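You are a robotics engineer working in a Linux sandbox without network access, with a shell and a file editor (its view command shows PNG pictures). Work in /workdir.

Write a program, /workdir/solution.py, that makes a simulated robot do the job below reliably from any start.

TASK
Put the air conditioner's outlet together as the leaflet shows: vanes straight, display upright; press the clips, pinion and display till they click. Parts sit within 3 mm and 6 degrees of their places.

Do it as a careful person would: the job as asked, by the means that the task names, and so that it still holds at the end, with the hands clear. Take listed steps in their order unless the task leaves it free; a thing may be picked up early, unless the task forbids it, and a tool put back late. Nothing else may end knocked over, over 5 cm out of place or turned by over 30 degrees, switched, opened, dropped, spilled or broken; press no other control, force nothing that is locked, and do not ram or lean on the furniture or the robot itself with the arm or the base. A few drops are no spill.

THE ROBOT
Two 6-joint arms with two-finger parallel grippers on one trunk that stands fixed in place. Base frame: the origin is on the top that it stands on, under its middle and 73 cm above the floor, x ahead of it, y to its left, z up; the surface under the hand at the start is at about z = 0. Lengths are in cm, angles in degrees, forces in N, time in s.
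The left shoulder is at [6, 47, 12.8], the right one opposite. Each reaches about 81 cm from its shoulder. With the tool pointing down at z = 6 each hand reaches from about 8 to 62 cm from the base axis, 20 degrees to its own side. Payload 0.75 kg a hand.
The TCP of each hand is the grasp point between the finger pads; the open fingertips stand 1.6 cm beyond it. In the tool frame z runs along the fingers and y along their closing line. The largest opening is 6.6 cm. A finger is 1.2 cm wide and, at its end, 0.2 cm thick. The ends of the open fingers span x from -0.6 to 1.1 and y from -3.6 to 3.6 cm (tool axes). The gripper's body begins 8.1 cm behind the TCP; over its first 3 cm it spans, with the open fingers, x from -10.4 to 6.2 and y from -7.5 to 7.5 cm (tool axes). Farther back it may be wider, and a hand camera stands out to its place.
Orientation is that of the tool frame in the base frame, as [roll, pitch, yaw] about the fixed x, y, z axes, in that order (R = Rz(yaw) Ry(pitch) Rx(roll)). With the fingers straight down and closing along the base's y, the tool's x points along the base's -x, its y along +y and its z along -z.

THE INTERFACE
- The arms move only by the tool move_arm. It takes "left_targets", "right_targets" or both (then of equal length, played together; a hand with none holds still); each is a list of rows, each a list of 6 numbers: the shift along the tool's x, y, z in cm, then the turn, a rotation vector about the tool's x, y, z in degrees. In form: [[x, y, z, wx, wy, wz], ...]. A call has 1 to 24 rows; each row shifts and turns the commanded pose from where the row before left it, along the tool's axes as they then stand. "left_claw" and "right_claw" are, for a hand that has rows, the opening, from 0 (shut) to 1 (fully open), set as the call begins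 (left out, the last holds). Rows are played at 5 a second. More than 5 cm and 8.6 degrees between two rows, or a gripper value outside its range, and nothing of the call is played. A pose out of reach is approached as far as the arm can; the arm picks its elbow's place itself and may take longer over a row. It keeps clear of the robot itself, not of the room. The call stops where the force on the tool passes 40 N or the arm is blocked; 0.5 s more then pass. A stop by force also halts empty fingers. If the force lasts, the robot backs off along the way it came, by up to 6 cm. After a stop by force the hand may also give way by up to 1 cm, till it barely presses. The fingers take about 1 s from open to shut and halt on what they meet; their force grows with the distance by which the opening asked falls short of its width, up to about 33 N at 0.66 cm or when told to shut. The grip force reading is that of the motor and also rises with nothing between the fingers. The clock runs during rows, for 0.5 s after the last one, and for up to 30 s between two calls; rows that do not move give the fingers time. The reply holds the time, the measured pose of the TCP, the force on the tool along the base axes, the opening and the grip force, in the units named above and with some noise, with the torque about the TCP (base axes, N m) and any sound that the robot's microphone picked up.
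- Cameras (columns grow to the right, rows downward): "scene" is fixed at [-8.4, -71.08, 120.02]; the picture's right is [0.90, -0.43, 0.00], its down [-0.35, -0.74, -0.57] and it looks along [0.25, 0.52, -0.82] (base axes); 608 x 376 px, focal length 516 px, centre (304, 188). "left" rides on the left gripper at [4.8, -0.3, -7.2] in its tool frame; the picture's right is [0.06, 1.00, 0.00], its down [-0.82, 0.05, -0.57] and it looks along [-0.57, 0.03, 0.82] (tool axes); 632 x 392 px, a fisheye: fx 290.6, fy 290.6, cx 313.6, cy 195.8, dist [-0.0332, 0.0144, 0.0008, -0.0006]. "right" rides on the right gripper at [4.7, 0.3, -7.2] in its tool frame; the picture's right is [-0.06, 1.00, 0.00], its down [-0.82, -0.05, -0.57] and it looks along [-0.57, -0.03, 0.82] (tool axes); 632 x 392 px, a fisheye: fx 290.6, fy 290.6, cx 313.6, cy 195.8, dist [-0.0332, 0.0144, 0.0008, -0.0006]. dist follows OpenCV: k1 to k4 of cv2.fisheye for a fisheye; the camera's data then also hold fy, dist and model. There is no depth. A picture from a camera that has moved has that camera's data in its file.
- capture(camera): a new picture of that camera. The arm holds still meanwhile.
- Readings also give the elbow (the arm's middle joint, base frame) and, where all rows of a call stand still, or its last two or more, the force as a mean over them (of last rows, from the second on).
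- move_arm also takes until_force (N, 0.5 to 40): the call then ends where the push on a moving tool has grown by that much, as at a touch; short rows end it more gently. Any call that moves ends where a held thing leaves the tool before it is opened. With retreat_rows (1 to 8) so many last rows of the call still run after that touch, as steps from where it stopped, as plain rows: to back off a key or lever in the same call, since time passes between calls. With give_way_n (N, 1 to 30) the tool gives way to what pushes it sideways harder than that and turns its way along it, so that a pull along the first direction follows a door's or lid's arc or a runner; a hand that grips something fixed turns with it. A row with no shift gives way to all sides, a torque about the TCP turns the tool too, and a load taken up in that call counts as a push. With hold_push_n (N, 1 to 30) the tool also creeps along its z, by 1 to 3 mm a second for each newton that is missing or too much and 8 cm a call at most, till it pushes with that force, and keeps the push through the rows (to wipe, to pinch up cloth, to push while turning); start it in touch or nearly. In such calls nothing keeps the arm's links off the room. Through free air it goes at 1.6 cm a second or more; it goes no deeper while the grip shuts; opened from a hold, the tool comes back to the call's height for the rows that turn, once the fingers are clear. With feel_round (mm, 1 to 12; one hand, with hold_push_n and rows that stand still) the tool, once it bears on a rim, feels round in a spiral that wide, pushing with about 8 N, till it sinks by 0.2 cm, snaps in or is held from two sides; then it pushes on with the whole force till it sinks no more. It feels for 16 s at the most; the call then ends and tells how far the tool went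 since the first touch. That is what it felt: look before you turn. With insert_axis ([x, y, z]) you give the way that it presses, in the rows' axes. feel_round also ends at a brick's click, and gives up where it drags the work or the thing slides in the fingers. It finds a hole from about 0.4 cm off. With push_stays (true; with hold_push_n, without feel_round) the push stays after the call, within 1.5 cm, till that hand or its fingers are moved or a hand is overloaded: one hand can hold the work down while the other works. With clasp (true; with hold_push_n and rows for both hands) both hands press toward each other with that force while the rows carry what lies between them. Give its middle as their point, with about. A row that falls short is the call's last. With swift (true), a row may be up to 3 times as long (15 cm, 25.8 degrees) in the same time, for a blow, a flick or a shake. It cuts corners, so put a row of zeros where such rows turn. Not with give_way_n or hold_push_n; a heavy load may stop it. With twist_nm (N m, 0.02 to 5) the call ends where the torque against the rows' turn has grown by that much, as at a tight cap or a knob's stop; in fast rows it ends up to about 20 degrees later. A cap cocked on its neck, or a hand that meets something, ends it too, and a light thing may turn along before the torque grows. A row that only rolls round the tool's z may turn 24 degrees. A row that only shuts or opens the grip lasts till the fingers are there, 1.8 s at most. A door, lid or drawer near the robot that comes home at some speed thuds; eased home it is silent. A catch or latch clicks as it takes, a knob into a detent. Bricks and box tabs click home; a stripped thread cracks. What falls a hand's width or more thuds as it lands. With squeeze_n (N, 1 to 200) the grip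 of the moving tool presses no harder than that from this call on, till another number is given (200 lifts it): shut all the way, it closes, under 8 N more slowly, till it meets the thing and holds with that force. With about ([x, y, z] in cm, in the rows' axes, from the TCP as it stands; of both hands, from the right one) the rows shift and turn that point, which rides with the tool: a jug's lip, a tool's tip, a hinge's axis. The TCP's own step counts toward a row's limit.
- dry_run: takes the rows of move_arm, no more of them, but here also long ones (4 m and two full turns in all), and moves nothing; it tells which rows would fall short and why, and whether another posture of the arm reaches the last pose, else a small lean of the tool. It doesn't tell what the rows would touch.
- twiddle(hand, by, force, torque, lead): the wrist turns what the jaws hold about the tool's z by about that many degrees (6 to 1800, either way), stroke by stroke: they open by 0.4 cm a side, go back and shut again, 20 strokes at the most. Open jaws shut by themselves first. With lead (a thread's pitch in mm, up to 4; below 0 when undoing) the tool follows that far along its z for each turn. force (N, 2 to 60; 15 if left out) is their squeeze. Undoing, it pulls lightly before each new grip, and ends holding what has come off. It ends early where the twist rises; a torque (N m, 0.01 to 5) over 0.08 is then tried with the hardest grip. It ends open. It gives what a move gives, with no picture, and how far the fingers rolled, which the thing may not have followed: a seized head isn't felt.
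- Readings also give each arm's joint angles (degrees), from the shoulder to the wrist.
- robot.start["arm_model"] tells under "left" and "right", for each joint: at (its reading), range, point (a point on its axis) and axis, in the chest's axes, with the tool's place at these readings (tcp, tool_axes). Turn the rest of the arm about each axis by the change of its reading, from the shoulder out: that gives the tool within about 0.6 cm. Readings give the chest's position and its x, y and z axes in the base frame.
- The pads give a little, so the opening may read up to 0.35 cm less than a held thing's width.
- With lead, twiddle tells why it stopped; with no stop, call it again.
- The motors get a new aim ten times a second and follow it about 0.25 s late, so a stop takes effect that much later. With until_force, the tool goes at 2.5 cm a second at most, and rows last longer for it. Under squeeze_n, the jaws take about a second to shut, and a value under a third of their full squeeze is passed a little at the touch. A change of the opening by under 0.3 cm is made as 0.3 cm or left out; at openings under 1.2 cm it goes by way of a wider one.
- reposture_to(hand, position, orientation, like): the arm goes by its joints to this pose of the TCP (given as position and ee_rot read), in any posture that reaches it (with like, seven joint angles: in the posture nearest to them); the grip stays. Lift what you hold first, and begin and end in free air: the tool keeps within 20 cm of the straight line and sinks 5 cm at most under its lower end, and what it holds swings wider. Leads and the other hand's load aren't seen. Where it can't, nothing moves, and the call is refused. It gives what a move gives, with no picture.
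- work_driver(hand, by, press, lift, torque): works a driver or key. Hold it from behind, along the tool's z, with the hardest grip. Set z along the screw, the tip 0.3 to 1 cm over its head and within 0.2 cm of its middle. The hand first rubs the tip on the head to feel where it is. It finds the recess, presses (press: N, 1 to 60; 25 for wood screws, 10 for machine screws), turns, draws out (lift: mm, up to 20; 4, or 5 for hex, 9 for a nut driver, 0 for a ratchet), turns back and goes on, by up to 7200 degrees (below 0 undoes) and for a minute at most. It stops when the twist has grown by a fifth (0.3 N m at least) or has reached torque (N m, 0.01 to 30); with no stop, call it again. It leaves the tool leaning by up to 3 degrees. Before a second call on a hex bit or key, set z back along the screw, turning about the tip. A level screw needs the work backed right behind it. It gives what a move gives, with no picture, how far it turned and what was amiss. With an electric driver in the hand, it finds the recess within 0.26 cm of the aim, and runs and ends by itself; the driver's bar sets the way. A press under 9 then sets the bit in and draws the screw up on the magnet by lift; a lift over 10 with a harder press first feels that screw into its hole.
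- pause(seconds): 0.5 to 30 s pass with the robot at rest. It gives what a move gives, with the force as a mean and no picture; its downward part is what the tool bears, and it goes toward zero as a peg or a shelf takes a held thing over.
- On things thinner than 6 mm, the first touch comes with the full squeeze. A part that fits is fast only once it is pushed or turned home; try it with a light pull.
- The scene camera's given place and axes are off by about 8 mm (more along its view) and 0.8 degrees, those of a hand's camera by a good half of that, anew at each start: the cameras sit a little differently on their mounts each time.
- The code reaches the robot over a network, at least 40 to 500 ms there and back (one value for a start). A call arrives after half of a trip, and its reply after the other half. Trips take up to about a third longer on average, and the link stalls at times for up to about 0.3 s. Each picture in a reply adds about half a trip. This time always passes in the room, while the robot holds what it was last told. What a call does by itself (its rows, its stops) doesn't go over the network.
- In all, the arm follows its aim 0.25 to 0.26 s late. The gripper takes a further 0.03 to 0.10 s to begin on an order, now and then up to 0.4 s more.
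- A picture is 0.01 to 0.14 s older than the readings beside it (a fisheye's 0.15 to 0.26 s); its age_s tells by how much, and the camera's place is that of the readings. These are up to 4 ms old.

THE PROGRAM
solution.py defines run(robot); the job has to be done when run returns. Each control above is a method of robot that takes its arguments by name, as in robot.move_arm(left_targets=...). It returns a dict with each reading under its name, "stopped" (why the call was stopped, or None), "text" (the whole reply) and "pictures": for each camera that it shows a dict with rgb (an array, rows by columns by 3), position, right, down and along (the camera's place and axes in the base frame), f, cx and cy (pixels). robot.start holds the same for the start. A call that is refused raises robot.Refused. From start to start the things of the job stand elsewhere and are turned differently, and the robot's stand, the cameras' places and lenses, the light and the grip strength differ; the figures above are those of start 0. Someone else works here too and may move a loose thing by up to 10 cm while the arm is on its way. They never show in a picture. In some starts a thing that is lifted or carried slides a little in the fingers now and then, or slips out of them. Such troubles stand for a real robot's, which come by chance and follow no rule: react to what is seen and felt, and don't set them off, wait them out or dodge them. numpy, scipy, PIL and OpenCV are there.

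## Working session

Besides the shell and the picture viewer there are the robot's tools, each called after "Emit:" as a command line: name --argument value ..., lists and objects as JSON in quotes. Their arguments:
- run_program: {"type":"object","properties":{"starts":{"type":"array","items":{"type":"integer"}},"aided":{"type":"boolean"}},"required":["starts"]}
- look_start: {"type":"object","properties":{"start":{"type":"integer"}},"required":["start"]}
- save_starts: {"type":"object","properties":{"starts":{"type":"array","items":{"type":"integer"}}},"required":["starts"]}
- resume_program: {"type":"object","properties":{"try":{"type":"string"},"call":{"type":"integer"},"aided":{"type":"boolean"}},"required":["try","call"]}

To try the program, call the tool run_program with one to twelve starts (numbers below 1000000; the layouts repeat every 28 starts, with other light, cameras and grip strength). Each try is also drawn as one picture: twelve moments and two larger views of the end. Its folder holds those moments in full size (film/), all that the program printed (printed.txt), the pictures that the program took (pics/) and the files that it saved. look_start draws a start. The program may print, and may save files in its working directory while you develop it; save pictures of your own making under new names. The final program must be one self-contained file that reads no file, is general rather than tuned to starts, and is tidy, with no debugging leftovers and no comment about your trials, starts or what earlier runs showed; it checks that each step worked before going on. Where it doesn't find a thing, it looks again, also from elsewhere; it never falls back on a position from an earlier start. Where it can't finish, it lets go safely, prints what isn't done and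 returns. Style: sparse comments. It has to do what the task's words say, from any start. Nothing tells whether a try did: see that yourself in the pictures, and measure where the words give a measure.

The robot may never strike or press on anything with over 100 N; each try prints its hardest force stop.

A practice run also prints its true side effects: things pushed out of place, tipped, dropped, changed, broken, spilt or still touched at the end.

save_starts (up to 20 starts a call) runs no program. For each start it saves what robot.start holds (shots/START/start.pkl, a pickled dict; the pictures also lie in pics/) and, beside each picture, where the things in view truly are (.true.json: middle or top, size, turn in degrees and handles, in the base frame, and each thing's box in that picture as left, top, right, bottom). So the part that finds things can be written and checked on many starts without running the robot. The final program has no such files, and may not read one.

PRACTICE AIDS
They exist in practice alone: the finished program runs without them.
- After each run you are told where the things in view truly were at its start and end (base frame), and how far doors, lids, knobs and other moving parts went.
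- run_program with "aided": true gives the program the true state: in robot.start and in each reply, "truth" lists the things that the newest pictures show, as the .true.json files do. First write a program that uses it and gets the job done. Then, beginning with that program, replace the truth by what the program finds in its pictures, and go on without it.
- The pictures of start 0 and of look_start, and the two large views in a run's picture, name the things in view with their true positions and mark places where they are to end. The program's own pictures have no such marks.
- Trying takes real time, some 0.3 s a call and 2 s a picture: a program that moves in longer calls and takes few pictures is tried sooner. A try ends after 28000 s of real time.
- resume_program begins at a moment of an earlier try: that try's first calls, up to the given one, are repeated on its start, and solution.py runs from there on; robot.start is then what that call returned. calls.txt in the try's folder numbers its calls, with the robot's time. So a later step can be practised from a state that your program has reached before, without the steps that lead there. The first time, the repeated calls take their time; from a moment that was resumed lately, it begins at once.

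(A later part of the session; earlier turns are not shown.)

```bash
cd /workdir && cat src/a_geometry.py src/b_parts.py
```

```text
from collections import namedtuple
from contextlib import suppress
from functools import cached_property, lru_cache
from itertools import product

import cv2
import numpy as np
from scipy.linalg import block_diag
from scipy.spatial import ConvexHull
from scipy.spatial.transform import Rotation

X, Y, Z = np.eye(3)
norm = np.linalg.norm


# ---------------------------------------------------------------- poses (4 x 4, cm, degrees)

def move(x, y=None, z=None):
    T = np.eye(4)
    T[:3, 3] = x if y is None else (x, y, z)
    return T


def turn(axis, degrees, about=(0, 0, 0)):
    T = np.eye(4)
    T[:3, :3] = Rotation.from_rotvec(np.asarray(axis, float) * degrees, degrees=True).as_matrix()
    T[:3, 3] = about - T[:3, :3] @ about
    return T


def inv(T):
    out = np.eye(4)
    out[:3, :3] = T[:3, :3].T
    out[:3, 3] = -T[:3, :3].T @ T[:3, 3]
    return out


def apply(T, points):
    return np.asarray(points, float) @ T[:3, :3].T + T[:3, 3]


def rotvec(R):
    return Rotation.from_matrix(R[:3, :3]).as_rotvec(degrees=True)


def nudge(v, about):
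    """The motion that shifts the point `about` by v[:3] and turns round it by v[3:]."""
    return move(v[:3]) @ turn(v[3:], 1, np.asarray(about, float))


def nudges(v, about):
    out = np.tile(np.eye(4), (len(v), 1, 1))
    out[:, :3, :3] = Rotation.from_rotvec(v[:, 3:], degrees=True).as_matrix()
    out[:, :3, 3] = v[:, :3] + about - (out[:, :3, :3] @ np.asarray(about)[..., None])[..., 0]
    return out


def swivel(a, b):
    """The least turn that takes direction a to direction b."""
    axis = np.cross(a, b)
    return turn(unit(axis if norm(axis) > 1e-6 else np.cross(a, (.6, .8, 0) if abs(a[2]) > .1 else Z)), angle(a, b))


def gap(A, B, about=None):
    """The six numbers v for which nudge(v, about) @ A is B."""
    about = A[:3, 3] if about is None else about
    D = B @ inv(A)
    return np.r_[apply(D, about) - about, rotvec(D)]


def dot(a, b):
    return sum(a[..., i] * b[..., i] for i in range(a.shape[-1]))


def unit(v):
    v = np.asarray(v, float)
    return v / (norm(v, axis=-1, keepdims=True) + 1e-12)


def wrap(degrees, period=360):
    return (degrees + period / 2) % period - period / 2


def heading(v):
    return np.degrees(np.arctan2(v[1], v[0]))


def flat(T):
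    """The level pose on the table under T."""
    return move(*T[:2, 3], 0) @ turn(Z, heading(T[:3, 0]))


def angle(a, b):
    return np.degrees(np.arccos(np.clip(unit(a) @ unit(b), -1, 1)))


# ---------------------------------------------------------------- shapes made of convex solids

class Solid:
    """The convex hull of two matching rings of corners."""

    def __init__(self, ring0, ring1, colour, round_=False):
        a, b = np.asarray(ring0, float), np.asarray(ring1, float)
        n = len(a)
        self.corners = np.vstack([a, b])
        self.centre = (self.corners.min(0) + self.corners.max(0)) / 2
        self.radius = norm(self.corners - self.centre, axis=1).max()
        self.colour, self.round = np.asarray(colour, float), round_
        a2, b2 = np.roll(a, -1, 0), np.roll(b, -1, 0)
        normals = unit(np.vstack([np.cross(b2 - a, b - a2), np.cross(a, a2).sum(0), np.cross(b, b2).sum(0)]))
        anchors = np.vstack([(a + a2 + b + b2) / 4, a.mean(0), b.mean(0)])
        normals *= np.sign(((anchors - self.corners.mean(0)) * normals).sum(1))[:, None]
        self.normals, self.offsets = normals, (normals * anchors).sum(1)
        self.edges = []
        for i in range(n):
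            self.edges += [(a[i], a2[i], i, n, False), (b[i], b2[i], i, n + 1, False)]
            bend = angle(normals[i], normals[(i - 1) % n])
            self.edges.append((a[i], b[i], i, (i - 1) % n, round_ and bend < 50))

    def moved(self, T):
        return Solid(*np.split(apply(T, self.corners), 2), self.colour, self.round)

    def distance(self, points):
        return (self.normals @ points.T - self.offsets[:, None]).max(0)


def prism(outline, lo, hi, colour, axis=2, round_=False):
    outline = np.asarray(outline, float)
    return Solid(np.insert(outline, axis, lo, 1), np.insert(outline, axis, hi, 1), colour, round_)


def box(x0, x1, y0, y1, z0, z1, colour):
    return prism([(x0, y0), (x1, y0), (x1, y1), (x0, y1)], z0, z1, colour)


def rod(u, v, r0, lo, hi, colour, r1=None, axis=2, sides=16):
    t = np.arange(sides) * 2 * np.pi / sides
    ring = np.c_[np.cos(t), np.sin(t)] * (1 + 1.6 / sides ** 2)
    r1 = r0 if r1 is None else r1
    return Solid(np.insert((u, v) + r0 * ring, axis, lo, 1), np.insert((u, v) + r1 * ring, axis, hi, 1), colour, True)


class Shape:
    def __init__(self, solids, spacing=0.12, counts=None, rough=0.0):
        self.solids, self.rough = solids, rough
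        self.corners = np.vstack([s.corners for s in solids])
        self.lo, self.hi = self.corners.min(0), self.corners.max(0)
        self.centre, self.radius = (self.lo + self.hi) / 2, norm(self.hi - self.lo) / 2
        self.centres = np.array([s.centre for s in solids])
        self.radii = np.array([s.radius for s in solids])
        edges = [(a, b, s.normals[i], s.normals[j], soft) for s in solids for a, b, i, j, soft in s.edges]
        a, b, n1, n2, soft = (np.array(column) for column in zip(*edges))
        length = norm(b - a, axis=1)
        if counts is None:
            counts = np.maximum(1, np.round(np.minimum(length, 2 + (length - 2) / 3) / spacing)).astype(int)
        self.counts = counts
        e = np.repeat(np.arange(len(a)), counts)
        t = np.concatenate([(np.arange(c) + .5) / c for c in counts])
        self.points = a[e] + t[:, None] * (b - a)[e]
        self.tangents, self.n1, self.n2, self.soft = unit(b - a)[e], n1[e], n2[e], soft[e]
        self.outer = self.distance(self.points) > -.01

    def distance(self, points):
        return np.min([s.distance(points) for s in self.solids], axis=0)

    @cached_property
    def skin(self):
        """Points spread over the surface, with their normals, their colours and the area each stands for."""
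        rng, found = np.random.default_rng(0), []
        hulls = [ConvexHull(s.corners) for s in self.solids]
        shares = np.array([h.area for h in hulls]) ** .7
        for solid, hull, share in zip(self.solids, hulls, shares / shares.sum()):
            facets, n = hull.points[hull.simplices], int(900 * share) + 1
            areas = norm(np.cross(facets[:, 1] - facets[:, 0], facets[:, 2] - facets[:, 0]), axis=1)
            i = np.searchsorted(areas.cumsum() / areas.sum(), (np.arange(n) + .5) / n)
            points = (rng.dirichlet((1, 1, 1), n)[..., None] * facets[i]).sum(1)
            found.append(np.c_[points, hull.equations[i, :3], np.tile([*solid.colour, hull.area / n], (n, 1))])
        found = rng.permutation(np.vstack(found))
        found = found[self.distance(found[:, :3] + .005 * found[:, 3:6]) > 0]
        return found[:, :3], found[:, 3:6], found[:, 6:9], found[:, 9]

    @cached_property
    def stances(self):
        """The poses in which it can lie on a table, and how likely each is."""
        volumes = [ConvexHull(s.corners).volume for s in self.solids]
        middle = np.average([s.corners.mean(0) for s in self.solids], 0, volumes)
        planes = ConvexHull(self.corners).equations
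        poses, odds = [], []
        for plane in np.unique(planes.round(5), axis=0):
            height = -plane[:3] @ middle - plane[3]
            if (planes @ [*(middle + height * plane[:3]), 1]).max() < 1e-3:
                poses.append(move(0, 0, height) @ swivel(plane[:3], -Z) @ move(-middle))
                odds.append(ConvexHull(apply(poses[-1], self.corners)[self.corners @ plane[:3] + plane[3] > -.02, :2]).volume)
        return np.array(poses), np.sqrt(odds) / np.sqrt(odds).sum()


class Body:
    def __init__(self, shape, pose):
        self.shape, self.pose = shape, pose

    @property
    def middle(self):
        return apply(self.pose, self.shape.centre)

    def distance(self, points, reach=3.0):
        """Signed distance of points from the body, capped at `reach`."""
        local = apply(inv(self.pose), points)
        out = np.full(len(local), reach)
        near = np.flatnonzero(((local > self.shape.lo - reach) & (local < self.shape.hi + reach)).all(1))
        if len(near):
            out[near] = np.minimum(reach, self.shape.distance(local[near]))
        return out


def clearance(ours, theirs, reach=2.0):
    """The least distance between two sets of bodies, capped at `reach`."""
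    least = reach
    for a in ours:
        for b in theirs:
            if norm(a.middle - b.middle) < a.shape.radius + b.shape.radius + reach:
                for one, other in ((a, b), (b, a)):
                    least = min(least, one.distance(apply(other.pose, other.shape.points[::2]), reach).min())
    return least


def lowest(bodies):
    return min(apply(b.pose, b.shape.corners)[:, 2].min() for b in bodies)


def cast(origin, rays, bodies):
    """For each ray: how far it gets, the index of the body hit (-1: the table) and the colour seen."""
    depth = np.where(rays[:, 2] < -1e-3, -origin[2] / np.minimum(rays[:, 2], -1e-3), 1e3)
    which = np.full(len(rays), -1)
    colour = np.tile(TABLE, (len(rays), 1))
    for k, body in enumerate(bodies):
        shape, back = body.shape, inv(body.pose)
        o, d = apply(back, origin), rays @ back[:3, :3].T
        c = shape.centre - o
        near = np.flatnonzero(c @ c - np.maximum(d @ c, 0) ** 2 < shape.radius ** 2)
        if not len(near):
            continue
        c = shape.centres - o
        close = c @ d[near].T > np.sqrt(np.maximum(dot(c, c) - shape.radii ** 2, 0))[:, None]
        close[dot(c, c) < shape.radii ** 2] = True
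        for j in np.flatnonzero(close.any(1)):
            solid, i = shape.solids[j], near[close[j]]
            slope = solid.normals @ d[i].T + 1e-12
            t = (solid.offsets - solid.normals @ o)[:, None] / slope
            entry = np.where(slope < 0, t, -1e9)
            first = entry.max(0)
            hit = (first < np.where(slope > 0, t, 1e9).min(0)) & (first > 0) & (first < depth[i])
            i = i[hit]
            depth[i], which[i] = first[hit], k
            colour[i] = shaded(solid.colour, solid.normals @ body.pose[2, :3])[entry[:, hit].argmax(0)]
    return depth, which, colour


def shaded(colour, up):
    return colour * (.55 + .45 * np.maximum(up, -.4))[..., None]


TABLE = np.array([105., 78, 60])


# ---------------------------------------------------------------- the parts
# Housing axes: x toward its tall wall, y toward the display, z up. Each part's axes are parallel to
# these when it is in its place.

WHITE, FLOOR, GREY, BLACK = (200, 200, 200), (130, 132, 136), (130, 132, 136), (43, 40, 36)
BLUE, WOOD, CREAM, BRASS, STEEL = (76, 113, 163), (185, 150, 98), (202, 190, 161), (143, 110, 54), (152, 147, 132)
DECK = .8
PEG_X, PEG_TOP = 1.38, 2.49
PEG_Y = [12.75, 9.25, 5.75, 2.25, -2.25, -5.75, -9.25, -12.75]
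POST_X, POST_Y, POST_TOP = -3.22, 15.1, 3.8
SLOT, RIM = 2.6, 1.59
CRANK = 3.0
MOTOR_AT, DISPLAY_AT = (2.58, -18.06), (1.78, 18.06)


def housing_shape():
    s = [box(-6.42, 6.42, -20.2, 20.2, 0, DECK, WHITE), box(-6.03, 6.02, -14.3, 14.3, DECK, DECK + .01, FLOOR),
         box(6.02, 6.42, -20.2, 20.2, DECK, 2.89, WHITE), box(-6.42, -6.03, -14.38, 14.38, DECK, 2.76, WHITE)]
    s += [rod(PEG_X, y, .215, DECK, PEG_TOP, WHITE, sides=10) for y in PEG_Y]
    for side in (-1, 1):
        y0, y1 = side * POST_Y - .58, side * POST_Y + .58
        s += [box(POST_X - .99, POST_X + .99, y0, y1, DECK, SLOT, WHITE),
              box(POST_X - .99, POST_X - .41, y0, y1, SLOT, POST_TOP, WHITE),
              box(POST_X + .41, POST_X + .99, y0, y1, SLOT, POST_TOP, WHITE),
              box(6.42, 8.35, side * 17 - 1.2, side * 17 + 1.2, 0, .5, (170, 170, 176))]
    (x, y), (u, v) = DISPLAY_AT, MOTOR_AT
    rims = [(x - 3.19, x - 2.85, y - 1.97, y + 1.97), (x + 2.85, x + 3.19, y - 1.97, y + 1.97),
            (x - 2.85, x + 2.85, y - 1.97, y - 1.63), (x - 2.85, x + 2.85, y + 1.63, y + 1.97),
            (u - 3.41, u - 2.9, v - 1.96, v + 1.96), (u + 1.45, u + 1.96, v - 1.96, v + 1.96),
            (u - 2.9, u + 1.45, v - 1.96, v - 1.45), (u - 2.9, u + 1.45, v + 1.45, v + 1.96),
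            (u - 2.9, u - 1.45, v - 1.45, v - .8), (u - 2.9, u - 1.45, v + .8, v + 1.45)]
    return Shape(s + [box(*rim, DECK, RIM, WHITE) for rim in rims])


def vane_shape():
    blade = [(-1.38, 2.25), (1.77, 2.25), (1.77, 5.15), (1.43, 5.48), (-1.04, 4.87), (-1.38, 4.53)]
    return Shape([rod(0, 0, .64, 0, 2.07, BLACK), rod(0, 0, .64, 2.07, 2.56, BLACK, .13),
                  prism(blade, -.118, .118, BLACK, axis=1), box(.3, 3.77, -.118, .118, 0, 2.98, BLACK),
                  rod(CRANK, 0, .49, 2.98, 3.18, BLACK, sides=12), rod(CRANK, 0, .205, 3.18, 4.12, BLACK, sides=8),
                  rod(CRANK, 0, .205, 4.12, 4.36, BLACK, .05, sides=8)])


def bar_shape():
    ends = [-6.2] + [(i - 1.5) * 3.5 + k * .33 for i in range(4) for k in (-1, 1)] + [6.2]
    s = [box(-.65, -.33, -6.2, 6.2, 0, .4, GREY), box(.33, .65, -6.2, 6.2, 0, .4, GREY)]
    s += [box(-.33, .33, a, b, 0, .4, GREY) for a, b in zip(ends[::2], ends[1::2])]
    return Shape(s + [box(-.45, .45, -.64, .64, .4, 2.4, GREY)])


def flap_shape():
    section = [(-3.69, -.24), (-3.69, -.15), (-2.4, .4), (-.8, .66), (.2, .5), (.8, .08), (.8, -.2), (-1, -.35)]
    return Shape([prism(section, -14.13, 14.13, WHITE, axis=1, round_=True),
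                  rod(0, 0, .28, -16, -14.1, WHITE, axis=1, sides=12), rod(0, 0, .28, 14.1, 16, WHITE, axis=1, sides=12)])


def clip_shape():
    return Shape([box(-1.35, 1.35, -.6, .6, 1.06, 1.5, BLUE), box(-1.35, -1.07, -.6, .6, 0, 1.06, BLUE),
                  box(1.07, 1.35, -.6, .6, 0, 1.06, BLUE)], .07)


def motor_shape():
    return Shape([box(-2.21, -1.1, -.75, .75, 0, 1.67, (42, 64, 116)), rod(0, 0, 1.4, .01, 1.89, (71, 48, 30), sides=24),
                  rod(0, 0, 1.4, 0, .01, STEEL, sides=24), rod(0, 0, 1.4, 1.89, 1.9, STEEL, sides=24),
                  rod(0, 0, .45, 1.9, 2.1, BRASS), rod(0, 0, .25, 2.1, 2.9, BRASS, sides=12)])


def pinion_shape():
    return Shape([rod(0, 0, .25, 0, .01, BLACK), rod(0, 0, .65, .005, .86, CREAM), rod(0, 0, 1.07, .86, 1.7, CREAM, sides=24)],
                 rough=.04)


def display_shape():
    return Shape([box(-2.8, 2.8, -1.6, 1.6, 0, 2.2, (46, 46, 46)), box(-2.32, 2.32, -1.3, 1.3, 2.2, 2.21, (34, 34, 36)),
                  box(-1.39, -1.0, -.54, .54, 2.21, 2.22, (95, 166, 194))])


@lru_cache(40)
def fingers_shape(opening):
    """Both fingers in tool axes; only their straight front part is matched with pictures."""
    def ring(side, x0, x1, y0, y1, z):
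        return [(x, side * (opening / 2 + y), z) for x, y in ((x0, y0), (x1, y0), (x1, y1), (x0, y1))]

    s = []
    for side in (-1, 1):
        rings = [ring(side, -.19, .81, 0, .15, TIP), ring(side, -1.83, 1.72, .45, 2.21, -3),
                 ring(side, -2.8, 2.7, .6, 2.7, -4.8), ring(side, -2.4, 2.3, .6, 2.7, -8.1)]
        s += [Solid(a, b, (34, 34, 34)) for a, b in zip(rings, rings[1:])]
    shape = Shape(s, .06)
    shape.outer &= shape.points[:, 2] > -2.2
    return shape


TIP = 1.62
PAD = np.array([.31, 0, TIP])
HOUSING, VANE, BAR, FLAP = housing_shape(), vane_shape(), bar_shape(), flap_shape()
CLIP, MOTOR, PINION, DISPLAY = clip_shape(), motor_shape(), pinion_shape(), display_shape()
DISPLAY_MARK = [(-1.2, y, 2.22) for y in (-.3, 0, .3)]
MOTOR_MARK = list(product((-2.15, -1.6), np.linspace(-.75, .75, 7), (.1, .8, 1.6)))
FLAP_ENDS = flap_shape()
FLAP_ENDS.outer &= abs(FLAP_ENDS.points[:, 1]) > 14.05
TRAY = Shape([box(-2.78, 13.53, -8.58, 8.58, 0, .8, WOOD)])
TRAY_HALF = (TRAY.hi - TRAY.centre)[:2]
TRAY_PEGS = [move(8.8 * row, 4.2 * (i - 1.5), .8) for row in (0, 1) for i in range(4)]
BAR_REST = Shape([box(-4.5, 4.5, -4, -3, 0, 1.2, WOOD), box(-4.5, 4.5, 3, 4, 0, 1.2, WOOD), box(-.7, .7, -3, 3, 0, .45, WOOD)])
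FLAP_REST = Shape([box(-4.55, .95, y - .5, y + .5, 0, 1.2, WOOD) for y in (-9, 9)] + [box(-2.45, -1.1, -8.5, 8.5, 0, .6, WOOD)])
LEAFLET = Shape([prism([(0, 0), (12, 27.5), (13, 0)], -20.7, 20.7, (230, 222, 210), axis=1),
                 box(13, 25, -20.7, 20.7, 0, .2, WHITE)], .7)
PALM = Shape([box(-2.4, 2.4, -7.5, 7.5, -11.1, -8.1, BLACK), box(-10.4, 6.2, -3.5, 3.5, -14, -8.1, BLACK),
              box(3.8, 6, -1.5, 1.5, -8.1, -7, BLACK), box(-5, 5, -5, 5, -23, -11.1, BLACK)], .7)
POLE = Shape([rod(0, 0, 4.6, 0, 4.5, BLACK), rod(0, 0, 2.4, 4.5, 60, BLACK)], .7)
ARM_BASE = Shape([rod(0, 0, 10.2, 0, 1, BLACK), rod(0, 0, 6.6, 1, 9.5, BLACK), rod(0, 0, 4.8, 9.5, 18, BLACK)], .7)


PITCHES = np.arange(-180, 180, 5)
Grasps = namedtuple('Grasps', 'poses widths costs fitting')


class Kind:
    """A sort of part: how it is first found lying, which turns leave it alike, and where it can be pinched.

    A pinch is a point, a closing axis, a width and a cost. The first `fitting` of them serve to put it in its place,
    which guides it over the last `entry` cm. It may be let go on the table `slop` degrees off its stance.
    """

    def __init__(self, name, shape, usual, twins, pinches, entry, fitting=1, prop=0, slop=15, clicks=False):
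        self.name, self.shape, self.twins, self.pinches = name, shape, [np.eye(4), *twins], pinches
        self.usual = usual
        self.entry, self.fitting, self.prop, self.slop, self.clicks = entry, fitting, prop, slop, clicks

    @cached_property
    def any_way(self):
        """The stances that differ from each other."""
        found = []
        for stance in self.shape.stances[0]:
            if all(angle((stance @ twin)[2, :3], other[2, :3]) > 20 for twin in self.twins for other in found):
                found.append(stance)
        return found

    @cached_property
    def grasps(self):
        """Poses of the tool on the part, for each pinch from all round its closing axis."""
        found = []
        for (i, (point, axis, width, cost)), sign, shallow in product(enumerate(self.pinches), (1, -1), (0, .3, .6)):
            down = -Z if abs(axis[2]) < .5 else X
            fingers = fingers_shape(round(width + .15, 2))
            probes = fingers.points[fingers.points[:, 2] > -3][::5]
            for pitch in PITCHES:
                G = np.eye(4)
                G[:3, :3] = turn(axis, pitch)[:3, :3] @ np.c_[np.cross(sign * axis, down), sign * axis, down]
                G[:3, 3] = point - G[:3, :3] @ (PAD + (shallow - .5) * Z)
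                free = self.shape.distance(apply(G, probes)).min() > -.03
                found.append((G, width, cost + 5 * shallow if free else np.inf, i < self.fitting and abs(pitch) <= 30))
        return Grasps(*map(np.array, zip(*found)))


UPRIGHT, HALF_TURN = [np.eye(4)], [turn(Z, 180)]
VANES = Kind('vane', VANE, UPRIGHT, [],
             [((.1, 0, 3.8), Y, .24, 0), ((.2, 0, 4), X, 3.15, 3), ((0, 0, 2.6), Z, 5.2, 5)], 1.69, slop=0)
BARS = Kind('link bar', BAR, UPRIGHT + [turn(Y, 96)], HALF_TURN,
            [((0, 0, 1.45), X, .9, 0), ((0, 0, 1.45), Y, 1.28, 1)], 1.18, fitting=2, prop=8, slop=25)
FLAPS = Kind('flap', FLAP, UPRIGHT, [], [((-1.445, y, -.15), X, 4.49, abs(y) / 3) for y in (0, -3, 3)]
             + [((0, y, .05), X, .56, 15) for y in (-15.3, 15.3)], 1., fitting=3, prop=3, slop=0)
CLIPS = Kind('clip', CLIP, [turn(X, 90)], HALF_TURN,
             [((0, 0, .95), X, 2.7, 0), ((0, 0, 1.2), Y, 1.2, 2)] + [((x, 0, .75), Z, 1.5, 4) for x in (-1.18, 1.18)],
             .96, clicks=True)
MOTORS = Kind('motor', MOTOR, UPRIGHT, [], [((0, 0, 1.55), apply(turn(Z, a), Y), 2.8, abs(a) / 20) for a in (0, -30, 30)]
              + [((-.4, 0, 1.2), X, 3.61, 3)], .79, fitting=3)
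PINIONS = Kind('pinion', PINION, UPRIGHT, [turn(Z, a) for a in range(30, 360, 30)],
               [((0, 0, 1.25), apply(turn(Z, a), Y), 2.16, 0) for a in range(0, 180, 30)], .8, fitting=6, clicks=True)
DISPLAYS = Kind('display', DISPLAY, UPRIGHT, [], [((0, 0, 1.6), Y, 3.2, 0), ((0, 0, 1.6), X, 5.6, 3)], .79, clicks=True)

Seat = namedtuple('Seat', 'name kind at')
VANE_SEATS = [Seat('vane %d' % (i + 1), VANES, (PEG_X, y, DECK)) for i, y in enumerate(PEG_Y)]
SEATS = [*VANE_SEATS,
         Seat('left link bar', BARS, (PEG_X + CRANK, 7.5, DECK + 3.18)),
         Seat('right link bar', BARS, (PEG_X + CRANK, -7.5, DECK + 3.18)),
         Seat('flap', FLAPS, (POST_X, 0, SLOT + .48)),
         Seat('left clip', CLIPS, (POST_X, POST_Y, POST_TOP - .96)),
         Seat('right clip', CLIPS, (POST_X, -POST_Y, POST_TOP - .96)),
         Seat('motor', MOTORS, (*MOTOR_AT, DECK)),
         Seat('pinion', PINIONS, (*MOTOR_AT, DECK + 2.1)),
         Seat('display', DISPLAYS, (*DISPLAY_AT, DECK))]


class Part(Body):
    def __init__(self, kind, pose=None):
        super().__init__(kind.shape, pose)
        self.kind, self.seat, self.lost_at = kind, None, None
        self.handled = self.fallen = self.faint = self.offered = self.clicked = False

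    def lose(self, where):
        self.pose, self.seat, self.lost_at, self.fallen = None, None, where * (1, 1, 0), True
```

```bash
cd /workdir && cat src/c_vision.py src/d_find.py
```

```text
# ---------------------------------------------------------------- pictures and edge fitting

class View:
    """A picture with the pose of its camera."""

    def __init__(self, picture, pose):
        self.rgb = np.asarray(picture['rgb'])
        self.focal = np.array([picture['f'], picture['fy']])
        self.centre = np.array([picture['cx'], picture['cy']])
        self.dist = np.array(picture['dist'])
        self.pose = pose
        self.size = np.array(self.rgb.shape[1::-1])
        self.covers = []

    @property
    @lru_cache(2)
    def image(self):
        return cv2.GaussianBlur(self.rgb.astype(np.float32), (0, 0), .6)

    @property
    @lru_cache(2)
    def slopes(self):
        """Colour gradients, relative to the brightness round about."""
        soft = cv2.GaussianBlur(self.image, (0, 0), 1.0)
        level = cv2.GaussianBlur(self.image.mean(2), (0, 0), 2.0)[..., None] + 25
        return [cv2.Sobel(soft, cv2.CV_32F, dx, 1 - dx) / level / 2 for dx in (1, 0)]

    @property
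    def eye(self):
        return self.pose[:3, 3]

    def bend(self, t):
        k, t = self.dist, t * t
        return 1 + t * (k[0] + t * (k[1] + t * (k[2] + t * k[3])))

    def project(self, points):
        back = inv(self.pose)
        x, y, z = back[:3, :3] @ np.reshape(points, (-1, 3)).T + back[:3, 3:]
        r = np.sqrt(x * x + y * y) + 1e-12
        t = np.arctan2(r, z)
        pixels = self.centre[:, None] + self.focal[:, None] * (t * self.bend(t) / r) * (x, y)
        return pixels.T.reshape(*np.shape(points)[:-1], 2)

    def rays(self, pixels):
        p = (np.asarray(pixels, float) - self.centre) / self.focal
        r = np.hypot(p[..., 0], p[..., 1]) + 1e-12
        t = r
        for _ in range(5):
            t = r / self.bend(t)
        return np.concatenate([p * (np.sin(t) / r)[..., None], np.cos(t)[..., None]], -1) @ self.pose[:3, :3].T

    def on_plane(self, pixels, z=0.0):
        d = self.rays(pixels)
        return self.eye + d * ((z - self.eye[2]) / np.minimum(d[..., 2], -1e-3))[..., None]

    def inside(self, pixels, margin=3):
        ok = ((pixels > margin) & (pixels < self.size - 1 - margin)).all(-1)
        return ok & (norm(pixels - self.centre, axis=-1) < self.size[0] / 2 - 8 - margin)

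    def sample(self, pixels, image=None):
        p = pixels.astype(np.float32)
        flat = p.reshape(-1, 2)
        pad = np.zeros((1000 - len(flat) % 1000, 2), np.float32)
        image = self.image if image is None else image
        out = cv2.remap(image, np.vstack([flat, pad]).reshape(-1, 1000, 2), None, cv2.INTER_LINEAR,
                        borderMode=cv2.BORDER_REPLICATE)
        return out.reshape(-1, *image.shape[2:])[:len(flat)].reshape(p.shape[:-1] + image.shape[2:])


def camera_pose(picture):
    T = move(picture['position'])
    T[:3, :3] = Rotation.from_matrix(np.array([picture['right'], picture['down'], picture['along']]).T).as_matrix()
    return T


class Outline:
    """The edges of some bodies that a view should show, with the contrast expected across each."""

    def __init__(self, view, bodies, others=(), limit=2500):
        parts = []
        for k, body in enumerate(bodies):
            s = body.shape
            look = apply(inv(body.pose), view.eye) - s.points
            f1, f2 = (look * s.n1).sum(1) > 0, (look * s.n2).sum(1) > 0
            i = np.flatnonzero(np.where(s.soft, f1 != f2, f1 | f2) & s.outer)
            parts.append((apply(body.pose, s.points[i]), s.tangents[i] @ body.pose[:3, :3].T, np.full(len(i), k), i))
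        points, tangents, owner, index = (np.concatenate(column) for column in zip(*parts))
        pixels = view.project(points)
        along = view.project(points + .01 * tangents) - pixels
        reach = norm(points - view.eye, axis=1)
        keep = np.flatnonzero(view.inside(pixels) & (norm(along, axis=1) * reach > .003 * view.focal[0]))
        keep = keep[::1 + len(keep) // limit]
        points, pixels, reach = points[keep], pixels[keep], reach[keep]
        normals = unit(along[keep])[:, ::-1] * (1, -1)
        scene = [*bodies, *others]
        n = len(keep)
        rays = view.rays(np.vstack([pixels, pixels + 1.2 * normals, pixels - 1.2 * normals]))
        depth, which, colour = cast(view.eye, rays, scene)
        depth, colour = depth.reshape(3, n), colour.reshape(3, n, 3)
        contrast = colour[1] - colour[2]
        step = np.clip(depth[2] - depth[1], -.8, .8)
        plain = norm(contrast, axis=1) < 8
        contrast[plain] = (colour[1] * np.where(abs(step) > .45, .1 * step, 0)[:, None])[plain]
        level = (colour[1] + colour[2]).mean(1) / 2 + 25
        good = (depth[0] > reach - .06) & (norm(contrast, axis=1) > 3) & (depth[1:].min(0) > reach - 1.2)
        covers = [c for c in view.covers if not any(c is b for b in bodies)]
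        if covers:
            wide = view.rays(np.vstack([pixels + 4 * normals, pixels - 4 * normals]))
            far, hit, _ = cast(view.eye, wide, covers)
            good &= ~((hit >= 0) & (far < np.tile(reach, 2) + .3)).reshape(2, n).any(0)
        self.view = view
        self.points, self.normals, self.pixels = points[good], normals[good], pixels[good]
        self.contrast, self.strength = unit(contrast[good]), (norm(contrast, axis=1) / level)[good]
        hues = colour[1:] / colour[1:].mean(2, keepdims=True)
        self.hue = (unit(hues[0] - hues[1]) * (norm(hues[0] - hues[1], axis=1, keepdims=True) > .2))[good]
        self.owner, self.index = owner[keep][good], index[keep][good]
        self.weight = np.clip(self.strength / .5, .3, 1)
        self.leeway = 1.2 + bodies[0].shape.rough * view.focal[0] / norm(bodies[0].middle - view.eye)

    def __len__(self):
        return len(self.points)

    def agreement(self, motions, most=200):
        """How well the picture's gradients follow the outline under each of many motions."""
        i = slice(None, None, 1 + len(self) // most)
        moved = self.points[i] @ motions[:, :3, :3].transpose(0, 2, 1) + motions[:, None, :3, 3]
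        pixels = self.view.project(moved)
        gx, gy = (dot(self.view.sample(pixels, slope), self.contrast[i]) for slope in self.view.slopes)
        nx, ny = self.normals[i].T
        across = np.maximum(gx * nx + gy * ny - .7 * abs(gx * ny - gy * nx), 0)
        return across / (across + .05 + .3 * np.minimum(self.strength[i], 1)) @ self.weight[i] / self.weight[i].sum()

    def candidates(self, span):
        """Up to three likely places of each edge along its normal: offsets (px) and qualities."""
        s = np.arange(-span - 1.5, span + 1.51, .5)
        profile = self.view.sample(self.pixels[:, None] + s[:, None] * self.normals[:, None])
        line, light = dot(profile, self.contrast[:, None]), dot(profile, np.ones(3) / 3)
        hue = dot(profile, self.hue[:, None]) / (light + 10)
        level = (light[:, 4:] + light[:, :-4]) / 2 + 25
        rise = np.maximum(line[:, 4:] - line[:, :-4], (hue[:, 4:] - hue[:, :-4]) * (level - 15))
        a, b, c = rise[:, :-2], rise[:, 1:-1], rise[:, 2:]
        relative = np.maximum(b - 2.5, 0) / level[:, 1:-1]
        quality = relative / (relative + .03 + .2 * np.minimum(self.strength, 1)[:, None]) * ((b >= a) & (b > c))
        offset = s[3:-3] + np.clip(.25 * (a - c) / np.minimum(a - 2 * b + c, -1e-6), -.25, .25)
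        best = np.argsort(-quality, axis=1)[:, :3]
        return np.take_along_axis(offset, best, 1), np.take_along_axis(quality, best, 1)

    def match(self, found, shift, sigma):
        """Residuals to the most likely candidates, and their weights."""
        offset, quality = found
        miss = offset - shift[:, None]
        likely = quality / (1 + (miss / sigma) ** 2) ** 2
        rows, best = np.arange(len(miss)), likely.argmax(1)
        return miss[rows, best], likely[rows, best] * self.weight

    def sensitivity(self, about):
        """Pixels along each normal per cm and per degree of a motion round `about`."""
        g = np.stack([((self.view.project(self.points + .001 * e) - self.pixels) * self.normals).sum(1) / .001
                      for e in (X, Y, Z)], 1)
        return np.hstack([g, np.radians(np.cross(self.points - about, g))])

    def support(self, behind=(), own=0.0):
        """The share of the outline that the picture bears out.

        Edges that the bodies `behind` would explain count for little, and it falls if under `own` are left.
        """
        if len(self) < 8:
            return 0.0
        offset, quality = self.candidates(self.leeway + .8)
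        weight = self.weight
        if behind:
            one, other = (cast(self.view.eye, self.view.rays(self.pixels + k * self.normals), behind)[2] for k in (-4, 4))
            weight = np.where(norm(one - other, axis=1) > 20, .1 * weight, weight)
        borne = (np.minimum(quality / .55, 1) * (abs(offset) < self.leeway)).max(1)
        return float(borne @ weight / max(weight.sum(), own * self.weight.sum()))


def spread(pose, shift, tilt):
    """Covariance of a motion, from deviations (cm, degrees) along the axes of `pose`."""
    A = np.zeros((6, 6))
    A[:3, :3] = pose[:3, :3] * shift
    A[3:, 3:] = pose[:3, :3] * tilt
    return A @ A.T


def fit(view, bodies, about, cov, others=(), tries=0, spans=(7, 4, 2.5)):
    """The common motion of `bodies`, round `about` with prior `cov`, that lays their edges on the picture's.

    Returns the motion, the share of the outline borne out, and the covariance that is left.
    """
    def outline(v):
        D = nudge(v, about)
        return Outline(view, [Body(b.shape, D @ b.pose) for b in bodies], others)

    def refine(v):
        info = prior
        for span in spans:
            lines = outline(v)
            if len(lines) < 12:
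                return 0.0, v, prior
            found, J, step = lines.candidates(span), lines.sensitivity(about + v[:3]), np.zeros(6)
            trust = min(.5, 150 / len(lines)) * (1.2 / lines.leeway) ** 2
            for sigma in np.linspace(span * .6, span * .3, 4):
                miss, w = lines.match(found, J @ step, sigma)
                info = (J.T * w * trust) @ J + prior
                step += np.linalg.solve(info, J.T @ (w * trust * miss) - prior @ (v + step))
            v = gap(np.eye(4), nudge(step, about + v[:3]) @ nudge(v, about), about)
        return outline(v).support(), v, info

    prior = np.linalg.inv(cov)
    starts = [np.zeros(6)]
    lines = outline(starts[0]) if tries else ()
    if len(lines) >= 12:
        rng = np.random.default_rng(len(lines))
        root, pool = np.linalg.cholesky(cov), np.zeros((1, 6))
        for scale in (1.0, .35, .15):
            pool = np.vstack([pool, np.repeat(pool, 480 // len(pool), 0) + scale * rng.normal(size=(480, 6)) @ root.T])
            score = lines.agreement(nudges(pool, about)) - .002 * ((pool @ prior) * pool).sum(1)
            pool = pool[np.argsort(-score)[:12]]
        starts += list(pool[:3 * tries:3])
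    support, v, info = max(map(refine, starts), key=lambda r: r[0] - .002 * r[1] @ prior @ r[1])
    return nudge(v, about), support, np.linalg.inv(info)


# ---------------------------------------------------------------- finding things by colour

def tones(rgb):
    """Redness, blueness and brightness, on a log scale."""
    c = np.log(np.asarray(rgb, np.float32) + 6)
    return np.stack([c[..., 0] - c[..., 1], c[..., 2] - c[..., 1], c[..., 1]], -1)


def likeness(seen, expected):
    hue = np.sqrt(dot(expected[..., :2], expected))
    off = seen - expected
    along = dot(off[..., :2], expected) / (hue + .05)
    loose = .055 + .08 * hue + .1 * np.clip(4 - expected[..., 2], 0, 1)
    d = (off[..., 0] ** 2 + off[..., 1] ** 2 - .75 * along ** 2) / loose ** 2 + (off[..., 2] / .3) ** 2
    return 1 / (1 + (d / 6) ** 2)


GRID = np.stack(np.meshgrid(np.arange(-6, 66, .5), np.arange(-57, 54, .5), [0]), -1)[:, :, 0]


def rectangle(field, half, yaws):
    """The pose of the rectangle that best covers the positive part of a field over the table."""
    n = int(norm(half) + 4)
    spots = np.stack(np.meshgrid(*[np.arange(-n, n + .1, .5)] * 2, [0]), -1)[:, :, 0]
    best = []
    for yaw in yaws:
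        outside = (abs(spots @ turn(Z, yaw)[:3, :2]) - half).max(-1)
        kernel = np.where(outside < 0, 1, -1.0 * (outside < 2.5))
        score = cv2.filter2D(field.astype(np.float32), -1, kernel, borderType=cv2.BORDER_CONSTANT)
        best.append((score.max(), move(GRID.reshape(-1, 3)[score.argmax()]) @ turn(Z, yaw)))
    return max(best, key=lambda b: b[0])[1]


def overhead(finders, colour, height):
    """Over the table: 1 where the pictures show this colour, -1 where they show bare table."""
    total, count = 0, .01
    for finder in finders:
        pixels = finder.view.project(GRID + height * Z)
        seen = finder.view.sample(pixels, finder.maps)
        weight = finder.view.sample(pixels, finder.weight) * finder.view.inside(pixels)
        total = total + weight * (likeness(seen[..., :3], tones(colour)) * (1 - seen[..., 3]) - seen[..., 3])
        count = count + weight
    return total / count


class Finder:
    """Looks in one view for things that stand out from the table, the tray and the housing."""

    def __init__(self, view, tint, housing, known):
        self.view, self.known, self.rng = view, [housing, *known], np.random.default_rng(0)
        self.pixels = np.stack(np.meshgrid(*[np.arange(0., n, 2) for n in view.size]), -1)
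        rays = view.rays(self.pixels.reshape(-1, 2))
        depth, which, colour = cast(view.eye, rays, self.known + view.covers)
        spot = (view.eye + rays * depth[:, None]).reshape(*self.pixels.shape[:2], 3)
        which, shade = which.reshape(spot.shape[:2]), tones(colour)[:, 2].reshape(spot.shape[:2])
        seen = tones(view.image) - tint
        coarse = seen[::2, ::2]
        near = view.inside(self.pixels, 4) & (norm(spot - view.eye, axis=-1) < 55) & \
            (spot[..., :2] > GRID[0, 0, :2] - 2).all(-1) & (spot[..., :2] < GRID[-1, -1, :2] + 2).all(-1)
        table = near & (which < 0) & (coarse[..., 0] - coarse[..., 1] > .2)
        floor = near & (which == 0) & (abs(shade - tones(FLOOR)[2]) < .001)
        levels = np.r_[coarse[table, 2] - tones(TABLE)[2], coarse[floor, 2] - tones(FLOOR)[2], 0]
        seen[..., 2] -= np.median(levels)

        def full(mask):
            return cv2.resize(mask.astype(np.float32), tuple(view.size), interpolation=cv2.INTER_NEAREST)

        def shrunk(mask, n):
            return cv2.erode(mask.astype(np.uint8), np.ones((n, n), np.uint8)) > 0

        red, blue, bright = np.moveaxis(seen - (0, 0, tones(TABLE)[2]), -1, 0)
        d = (np.minimum(red - blue - .3 + .25 * np.clip(bright, 0, .5), 0) / .06) ** 2 + (np.minimum(red + blue + .03, 0) / .04) ** 2 \
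            + (np.maximum(bright - .35, 0) / .15) ** 2 + (np.minimum(bright + .6, 0) / .2) ** 2
        usual = 1 / (1 + (d / 4) ** 2)
        if floor.sum() > 50:
            level = np.where(floor, coarse[..., 2], np.median(coarse[floor, 2]))
            level = full(cv2.medianBlur(np.clip(level * 40, 0, 255).astype(np.uint8), 25)) / 40
            d = ((seen[..., 2] - level) / .1) ** 2 + (norm(seen[..., :2] - tones(FLOOR)[:2], axis=-1) / .08) ** 2
            usual = np.where(full(floor) > 0, 1 / (1 + (d / 4) ** 2), usual)
        tray = near & np.isin(which, [k for k, body in enumerate(self.known) if body.shape is TRAY])
        deck = near & (which == 0) & (abs(spot[..., 2] - DECK) < .005)
        white = np.dstack([seen[..., :2], np.minimum(seen[..., 2] + .4, tones(WHITE)[2])])
        usual = np.select([full(tray) > 0, full(deck) > 0], [likeness(seen, tones(WOOD)), likeness(white, tones(WHITE))], usual)
        self.open = shrunk(near & (which < 0), 3) | shrunk(floor | deck, 3) | shrunk(tray, 3)
        self.ground = np.where(floor | deck | tray, spot[..., 2], 0)
        self.maps = np.dstack([seen, usual]).astype(np.float32)
        self.weight = full(self.open)

    def score(self, shape, poses, most=120):
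        """For each pose, the share of the shape's outline that is filled with its colours, less that which is not."""
        points, normals, colours, areas = (a[:most] for a in shape.skin)
        turns = poses[:, :3, :3].transpose(0, 2, 1)
        points, normals = points @ turns + poses[:, None, :3, 3], normals @ turns
        look = self.view.eye - points
        shown = np.maximum(dot(look, normals), 0) * areas / dot(look, look) ** 1.5
        pixels = self.view.project(points)
        seen = self.view.sample(pixels, self.maps)
        like = likeness(seen[..., :3], tones(shaded(colours, normals[..., 2])))
        gain = ((like * (2 - seen[..., 3]) - 1) * shown * self.view.sample(pixels, self.weight)).sum(1)
        return gain / shown.sum(1) ** .5 / shown.sum(1).mean() ** .5

    def patches(self, shape, around, reach):
        """Groups of pixels that have the shape's colours and are unlike their surroundings."""
        coarse = self.maps[::2, ::2]
        _, _, colours, areas = shape.skin
        kinds = [c for c in np.unique(colours, axis=0) if areas[(colours == c).all(1)].sum() > .1 * areas.sum()]
        like = np.max([likeness(coarse[..., :3], tones(shaded(c, np.array(up)))) for c in kinds for up in (0, 1)], 0)
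        mask = (like * (1 - coarse[..., 3]) > .5) & self.open
        if around is not None:
            mask &= norm(self.view.on_plane(self.pixels, around[2]) - around, axis=-1) < reach
        count, labels = cv2.connectedComponents(cv2.dilate(mask.astype(np.uint8), np.ones((2, 2), np.uint8)))
        sizes = np.bincount(labels[mask], minlength=count)
        return [np.argwhere(mask & (labels == k)) for k in np.argsort(-sizes)[:10] if sizes[k] >= 6]

    def guesses(self, shape, stance, patch, n, prop):
        rng = self.rng
        poses = nudges(np.c_[np.zeros((n, 5)), rng.uniform(-180, 180, n)], 0 * X) @ stance
        if prop:
            lean = np.c_[np.zeros((n, 3)), rng.normal(0, prop, (n, 2)), np.zeros(n)] * (rng.random((n, 1)) < .5)
            poses = nudges(lean, 0 * X) @ poses
        row, column = patch[rng.integers(len(patch), size=n)].T
        poses[:, 2, 3] = self.ground[row, column] - (poses[:, 2, :3] @ shape.corners.T).min(1)
        points = (poses[:, :3, :3] @ shape.skin[0][rng.integers(len(shape.skin[0]), size=n), :, None])[..., 0]
        poses[:, :2, 3] = (self.view.on_plane(self.pixels[row, column], points[:, 2] + poses[:, 2, 3]) - points)[:, :2]
        return poses

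    def climb(self, shape, poses, prop):
        size = np.array([.3, .3, .03 * prop, .3 * prop, .3 * prop, 25 / (1 + shape.radius)]) * (1 + shape.radius / 8)
        for scale in (1.5, 1, .7, .45, .3):
            poses = np.repeat(poses, 100 // len(poses), 0)
            v = self.rng.normal(size=(len(poses), 6)) * size * scale
            v[::10] = 0
            poses = nudges(v, poses[:, :3, :3] @ shape.centre + poses[:, :3, 3]) @ poses
            poses[:, 2, 3] -= np.minimum((poses[:, 2, :3] @ shape.corners.T).min(1) + poses[:, 2, 3], 0)
            scores = self.score(shape, poses)
            poses = poses[np.argsort(-scores)[:5]]
        return poses[0]

    def tally(self, body):
        """How well a body's colours match the picture's, and how much of it is in sight."""
        corners = self.view.project(apply(body.pose, body.shape.corners))
        (u0, v0), (u1, v1) = corners.min(0), corners.max(0)
        pixels = np.stack(np.meshgrid(np.linspace(u0, u1, 45), np.linspace(v0, v1, 45)), -1).reshape(-1, 2)
        rays = self.view.rays(pixels)
        _, which, colour = cast(self.view.eye, rays, [body])
        pixels, rays, colour = pixels[which == 0], rays[which == 0], colour[which == 0]
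        shown = self.view.inside(pixels) & (cast(self.view.eye, rays, [body, *self.known, *self.view.covers])[1] == 0)
        if shown.sum() < 10:
            return 0.0, 0.0
        return likeness(self.view.sample(pixels[shown], self.maps)[:, :3], tones(colour[shown])).mean(), shown.mean()

    def bluest(self, poses, points):
        """The pose that lays the points of a part's blue mark on the bluest pixels."""
        seen = self.view.sample(self.view.project(np.array([apply(pose, points) for pose in poses])), self.maps)
        return poses[np.clip(seen[..., 1] - seen[..., 0], 0, .6).mean(1).argmax()]

    def by_its_ends(self, pose):
        """Slides a flap along its length to where its ends show best. Returns its support and its pose."""
        steps, found = np.arange(-1, 1, .07), [(0, 0)]
        for anchor in range(-6, 7, 2):
            lines = Outline(self.view, [Body(FLAP_ENDS, pose @ move(anchor * Y))], self.known)
            if len(lines) > 20:
                scores = lines.agreement(np.array([move(y * pose[:3, 1]) for y in steps]))
                found.append((scores.max() - .01 * abs(anchor), anchor + steps[scores.argmax()]))
        pose = pose @ move(max(found)[1] * Y)
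        D, support, _ = fit(self.view, [Body(FLAP, pose)], pose[:3, 3], spread(pose, .1, .5), self.known, spans=(4, 2.5))
        ends = Outline(self.view, [Body(FLAP_ENDS, D @ pose)], self.known)
        return support * min(ends.support() * min(len(ends) / 40, 1) / .7, 1), D @ pose

    def search(self, shape, stances, prop=0, around=None, reach=0, most=3):
        """Sightings of a shape that lies in any of these stances, the best first."""
        def start(patch, stance):
            n = np.clip(4 * len(patch), 150, 800) * (1 + bool(prop)) / len(stances) ** .5
            poses = self.guesses(shape, stance, patch, int(n), prop)
            scores = self.score(shape, poses, 70)
            return scores.max(), poses[np.argsort(-scores)[:10]]

        starts = [sorted((start(patch, stance) for stance in stances), key=lambda s: -s[0])
                  for patch in self.patches(shape, around, reach)]
        found = []
        for ranked in sorted(starts, key=lambda r: -r[0][0])[:most]:
            for _, poses in ranked[:6]:
                pose = self.climb(shape, poses, prop)
                if self.score(shape, pose[None], 400)[0] > .03:
                    found.append(self.check(shape, pose, prop))
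                    if found[-1].merit > .25:
                        found[-1] = max(found[-1], self.check(shape, turn(Z, 180, found[-1].middle) @ found[-1].pose, prop))
        return sorted(found, reverse=True)

    def hunt(self, kind, around=None, reach=0):
        """Sightings of a part that may lie any way up, or lean on something."""
        return [s for prop in (0, 8) for s in self.search(kind.shape, kind.any_way, prop, around, reach, 2)]

    def check(self, shape, pose, prop=0, shift=.25, seated=False):
        """Fits a shape near a pose, and says how well the picture bears it out."""
        def fitted(pose):
            D, support, _ = fit(self.view, [Body(shape, pose)], apply(pose, shape.centre), cov, self.known, 1 + 3 * (shift > .6), (4, 2.5))
            return support, D @ pose

        cov = spread(np.eye(4), [shift, shift, .1 + .05 * prop], [1 + .2 * prop, 1 + .2 * prop, 2 + 15 / shape.radius])
        support, pose = fitted(pose)
        if shape is FLAP:
            support, pose = max((.4 * support, pose), self.by_its_ends(pose), key=lambda r: r[0])
        if shape is DISPLAY:
            pose = self.bluest([pose, pose @ HALF_TURN[0]], DISPLAY_MARK)
        if shape is MOTOR:
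            turned = self.bluest([pose @ turn(Z, a) for a in range(0, 360, 5)], MOTOR_MARK)
            if norm(gap(pose, turned)[3:]) > 8:
                support, pose = max((support - .1, pose), fitted(turned), key=lambda r: r[0])
        body = Body(shape, pose)
        match, shown = self.tally(body)
        sunk = 0 if seated else min(lowest([body]), clearance([body], self.known[:1]))
        return Sighting(body, support * match * min(1, shown / .6) * np.clip(1.6 + 2 * sunk, .5, 1), shown)


class Sighting:
    def __init__(self, body, merit, shown):
        self.pose, self.middle, self.merit, self.shown = body.pose, body.middle, merit, shown

    def __lt__(self, other):
        return self.merit < other.merit
```

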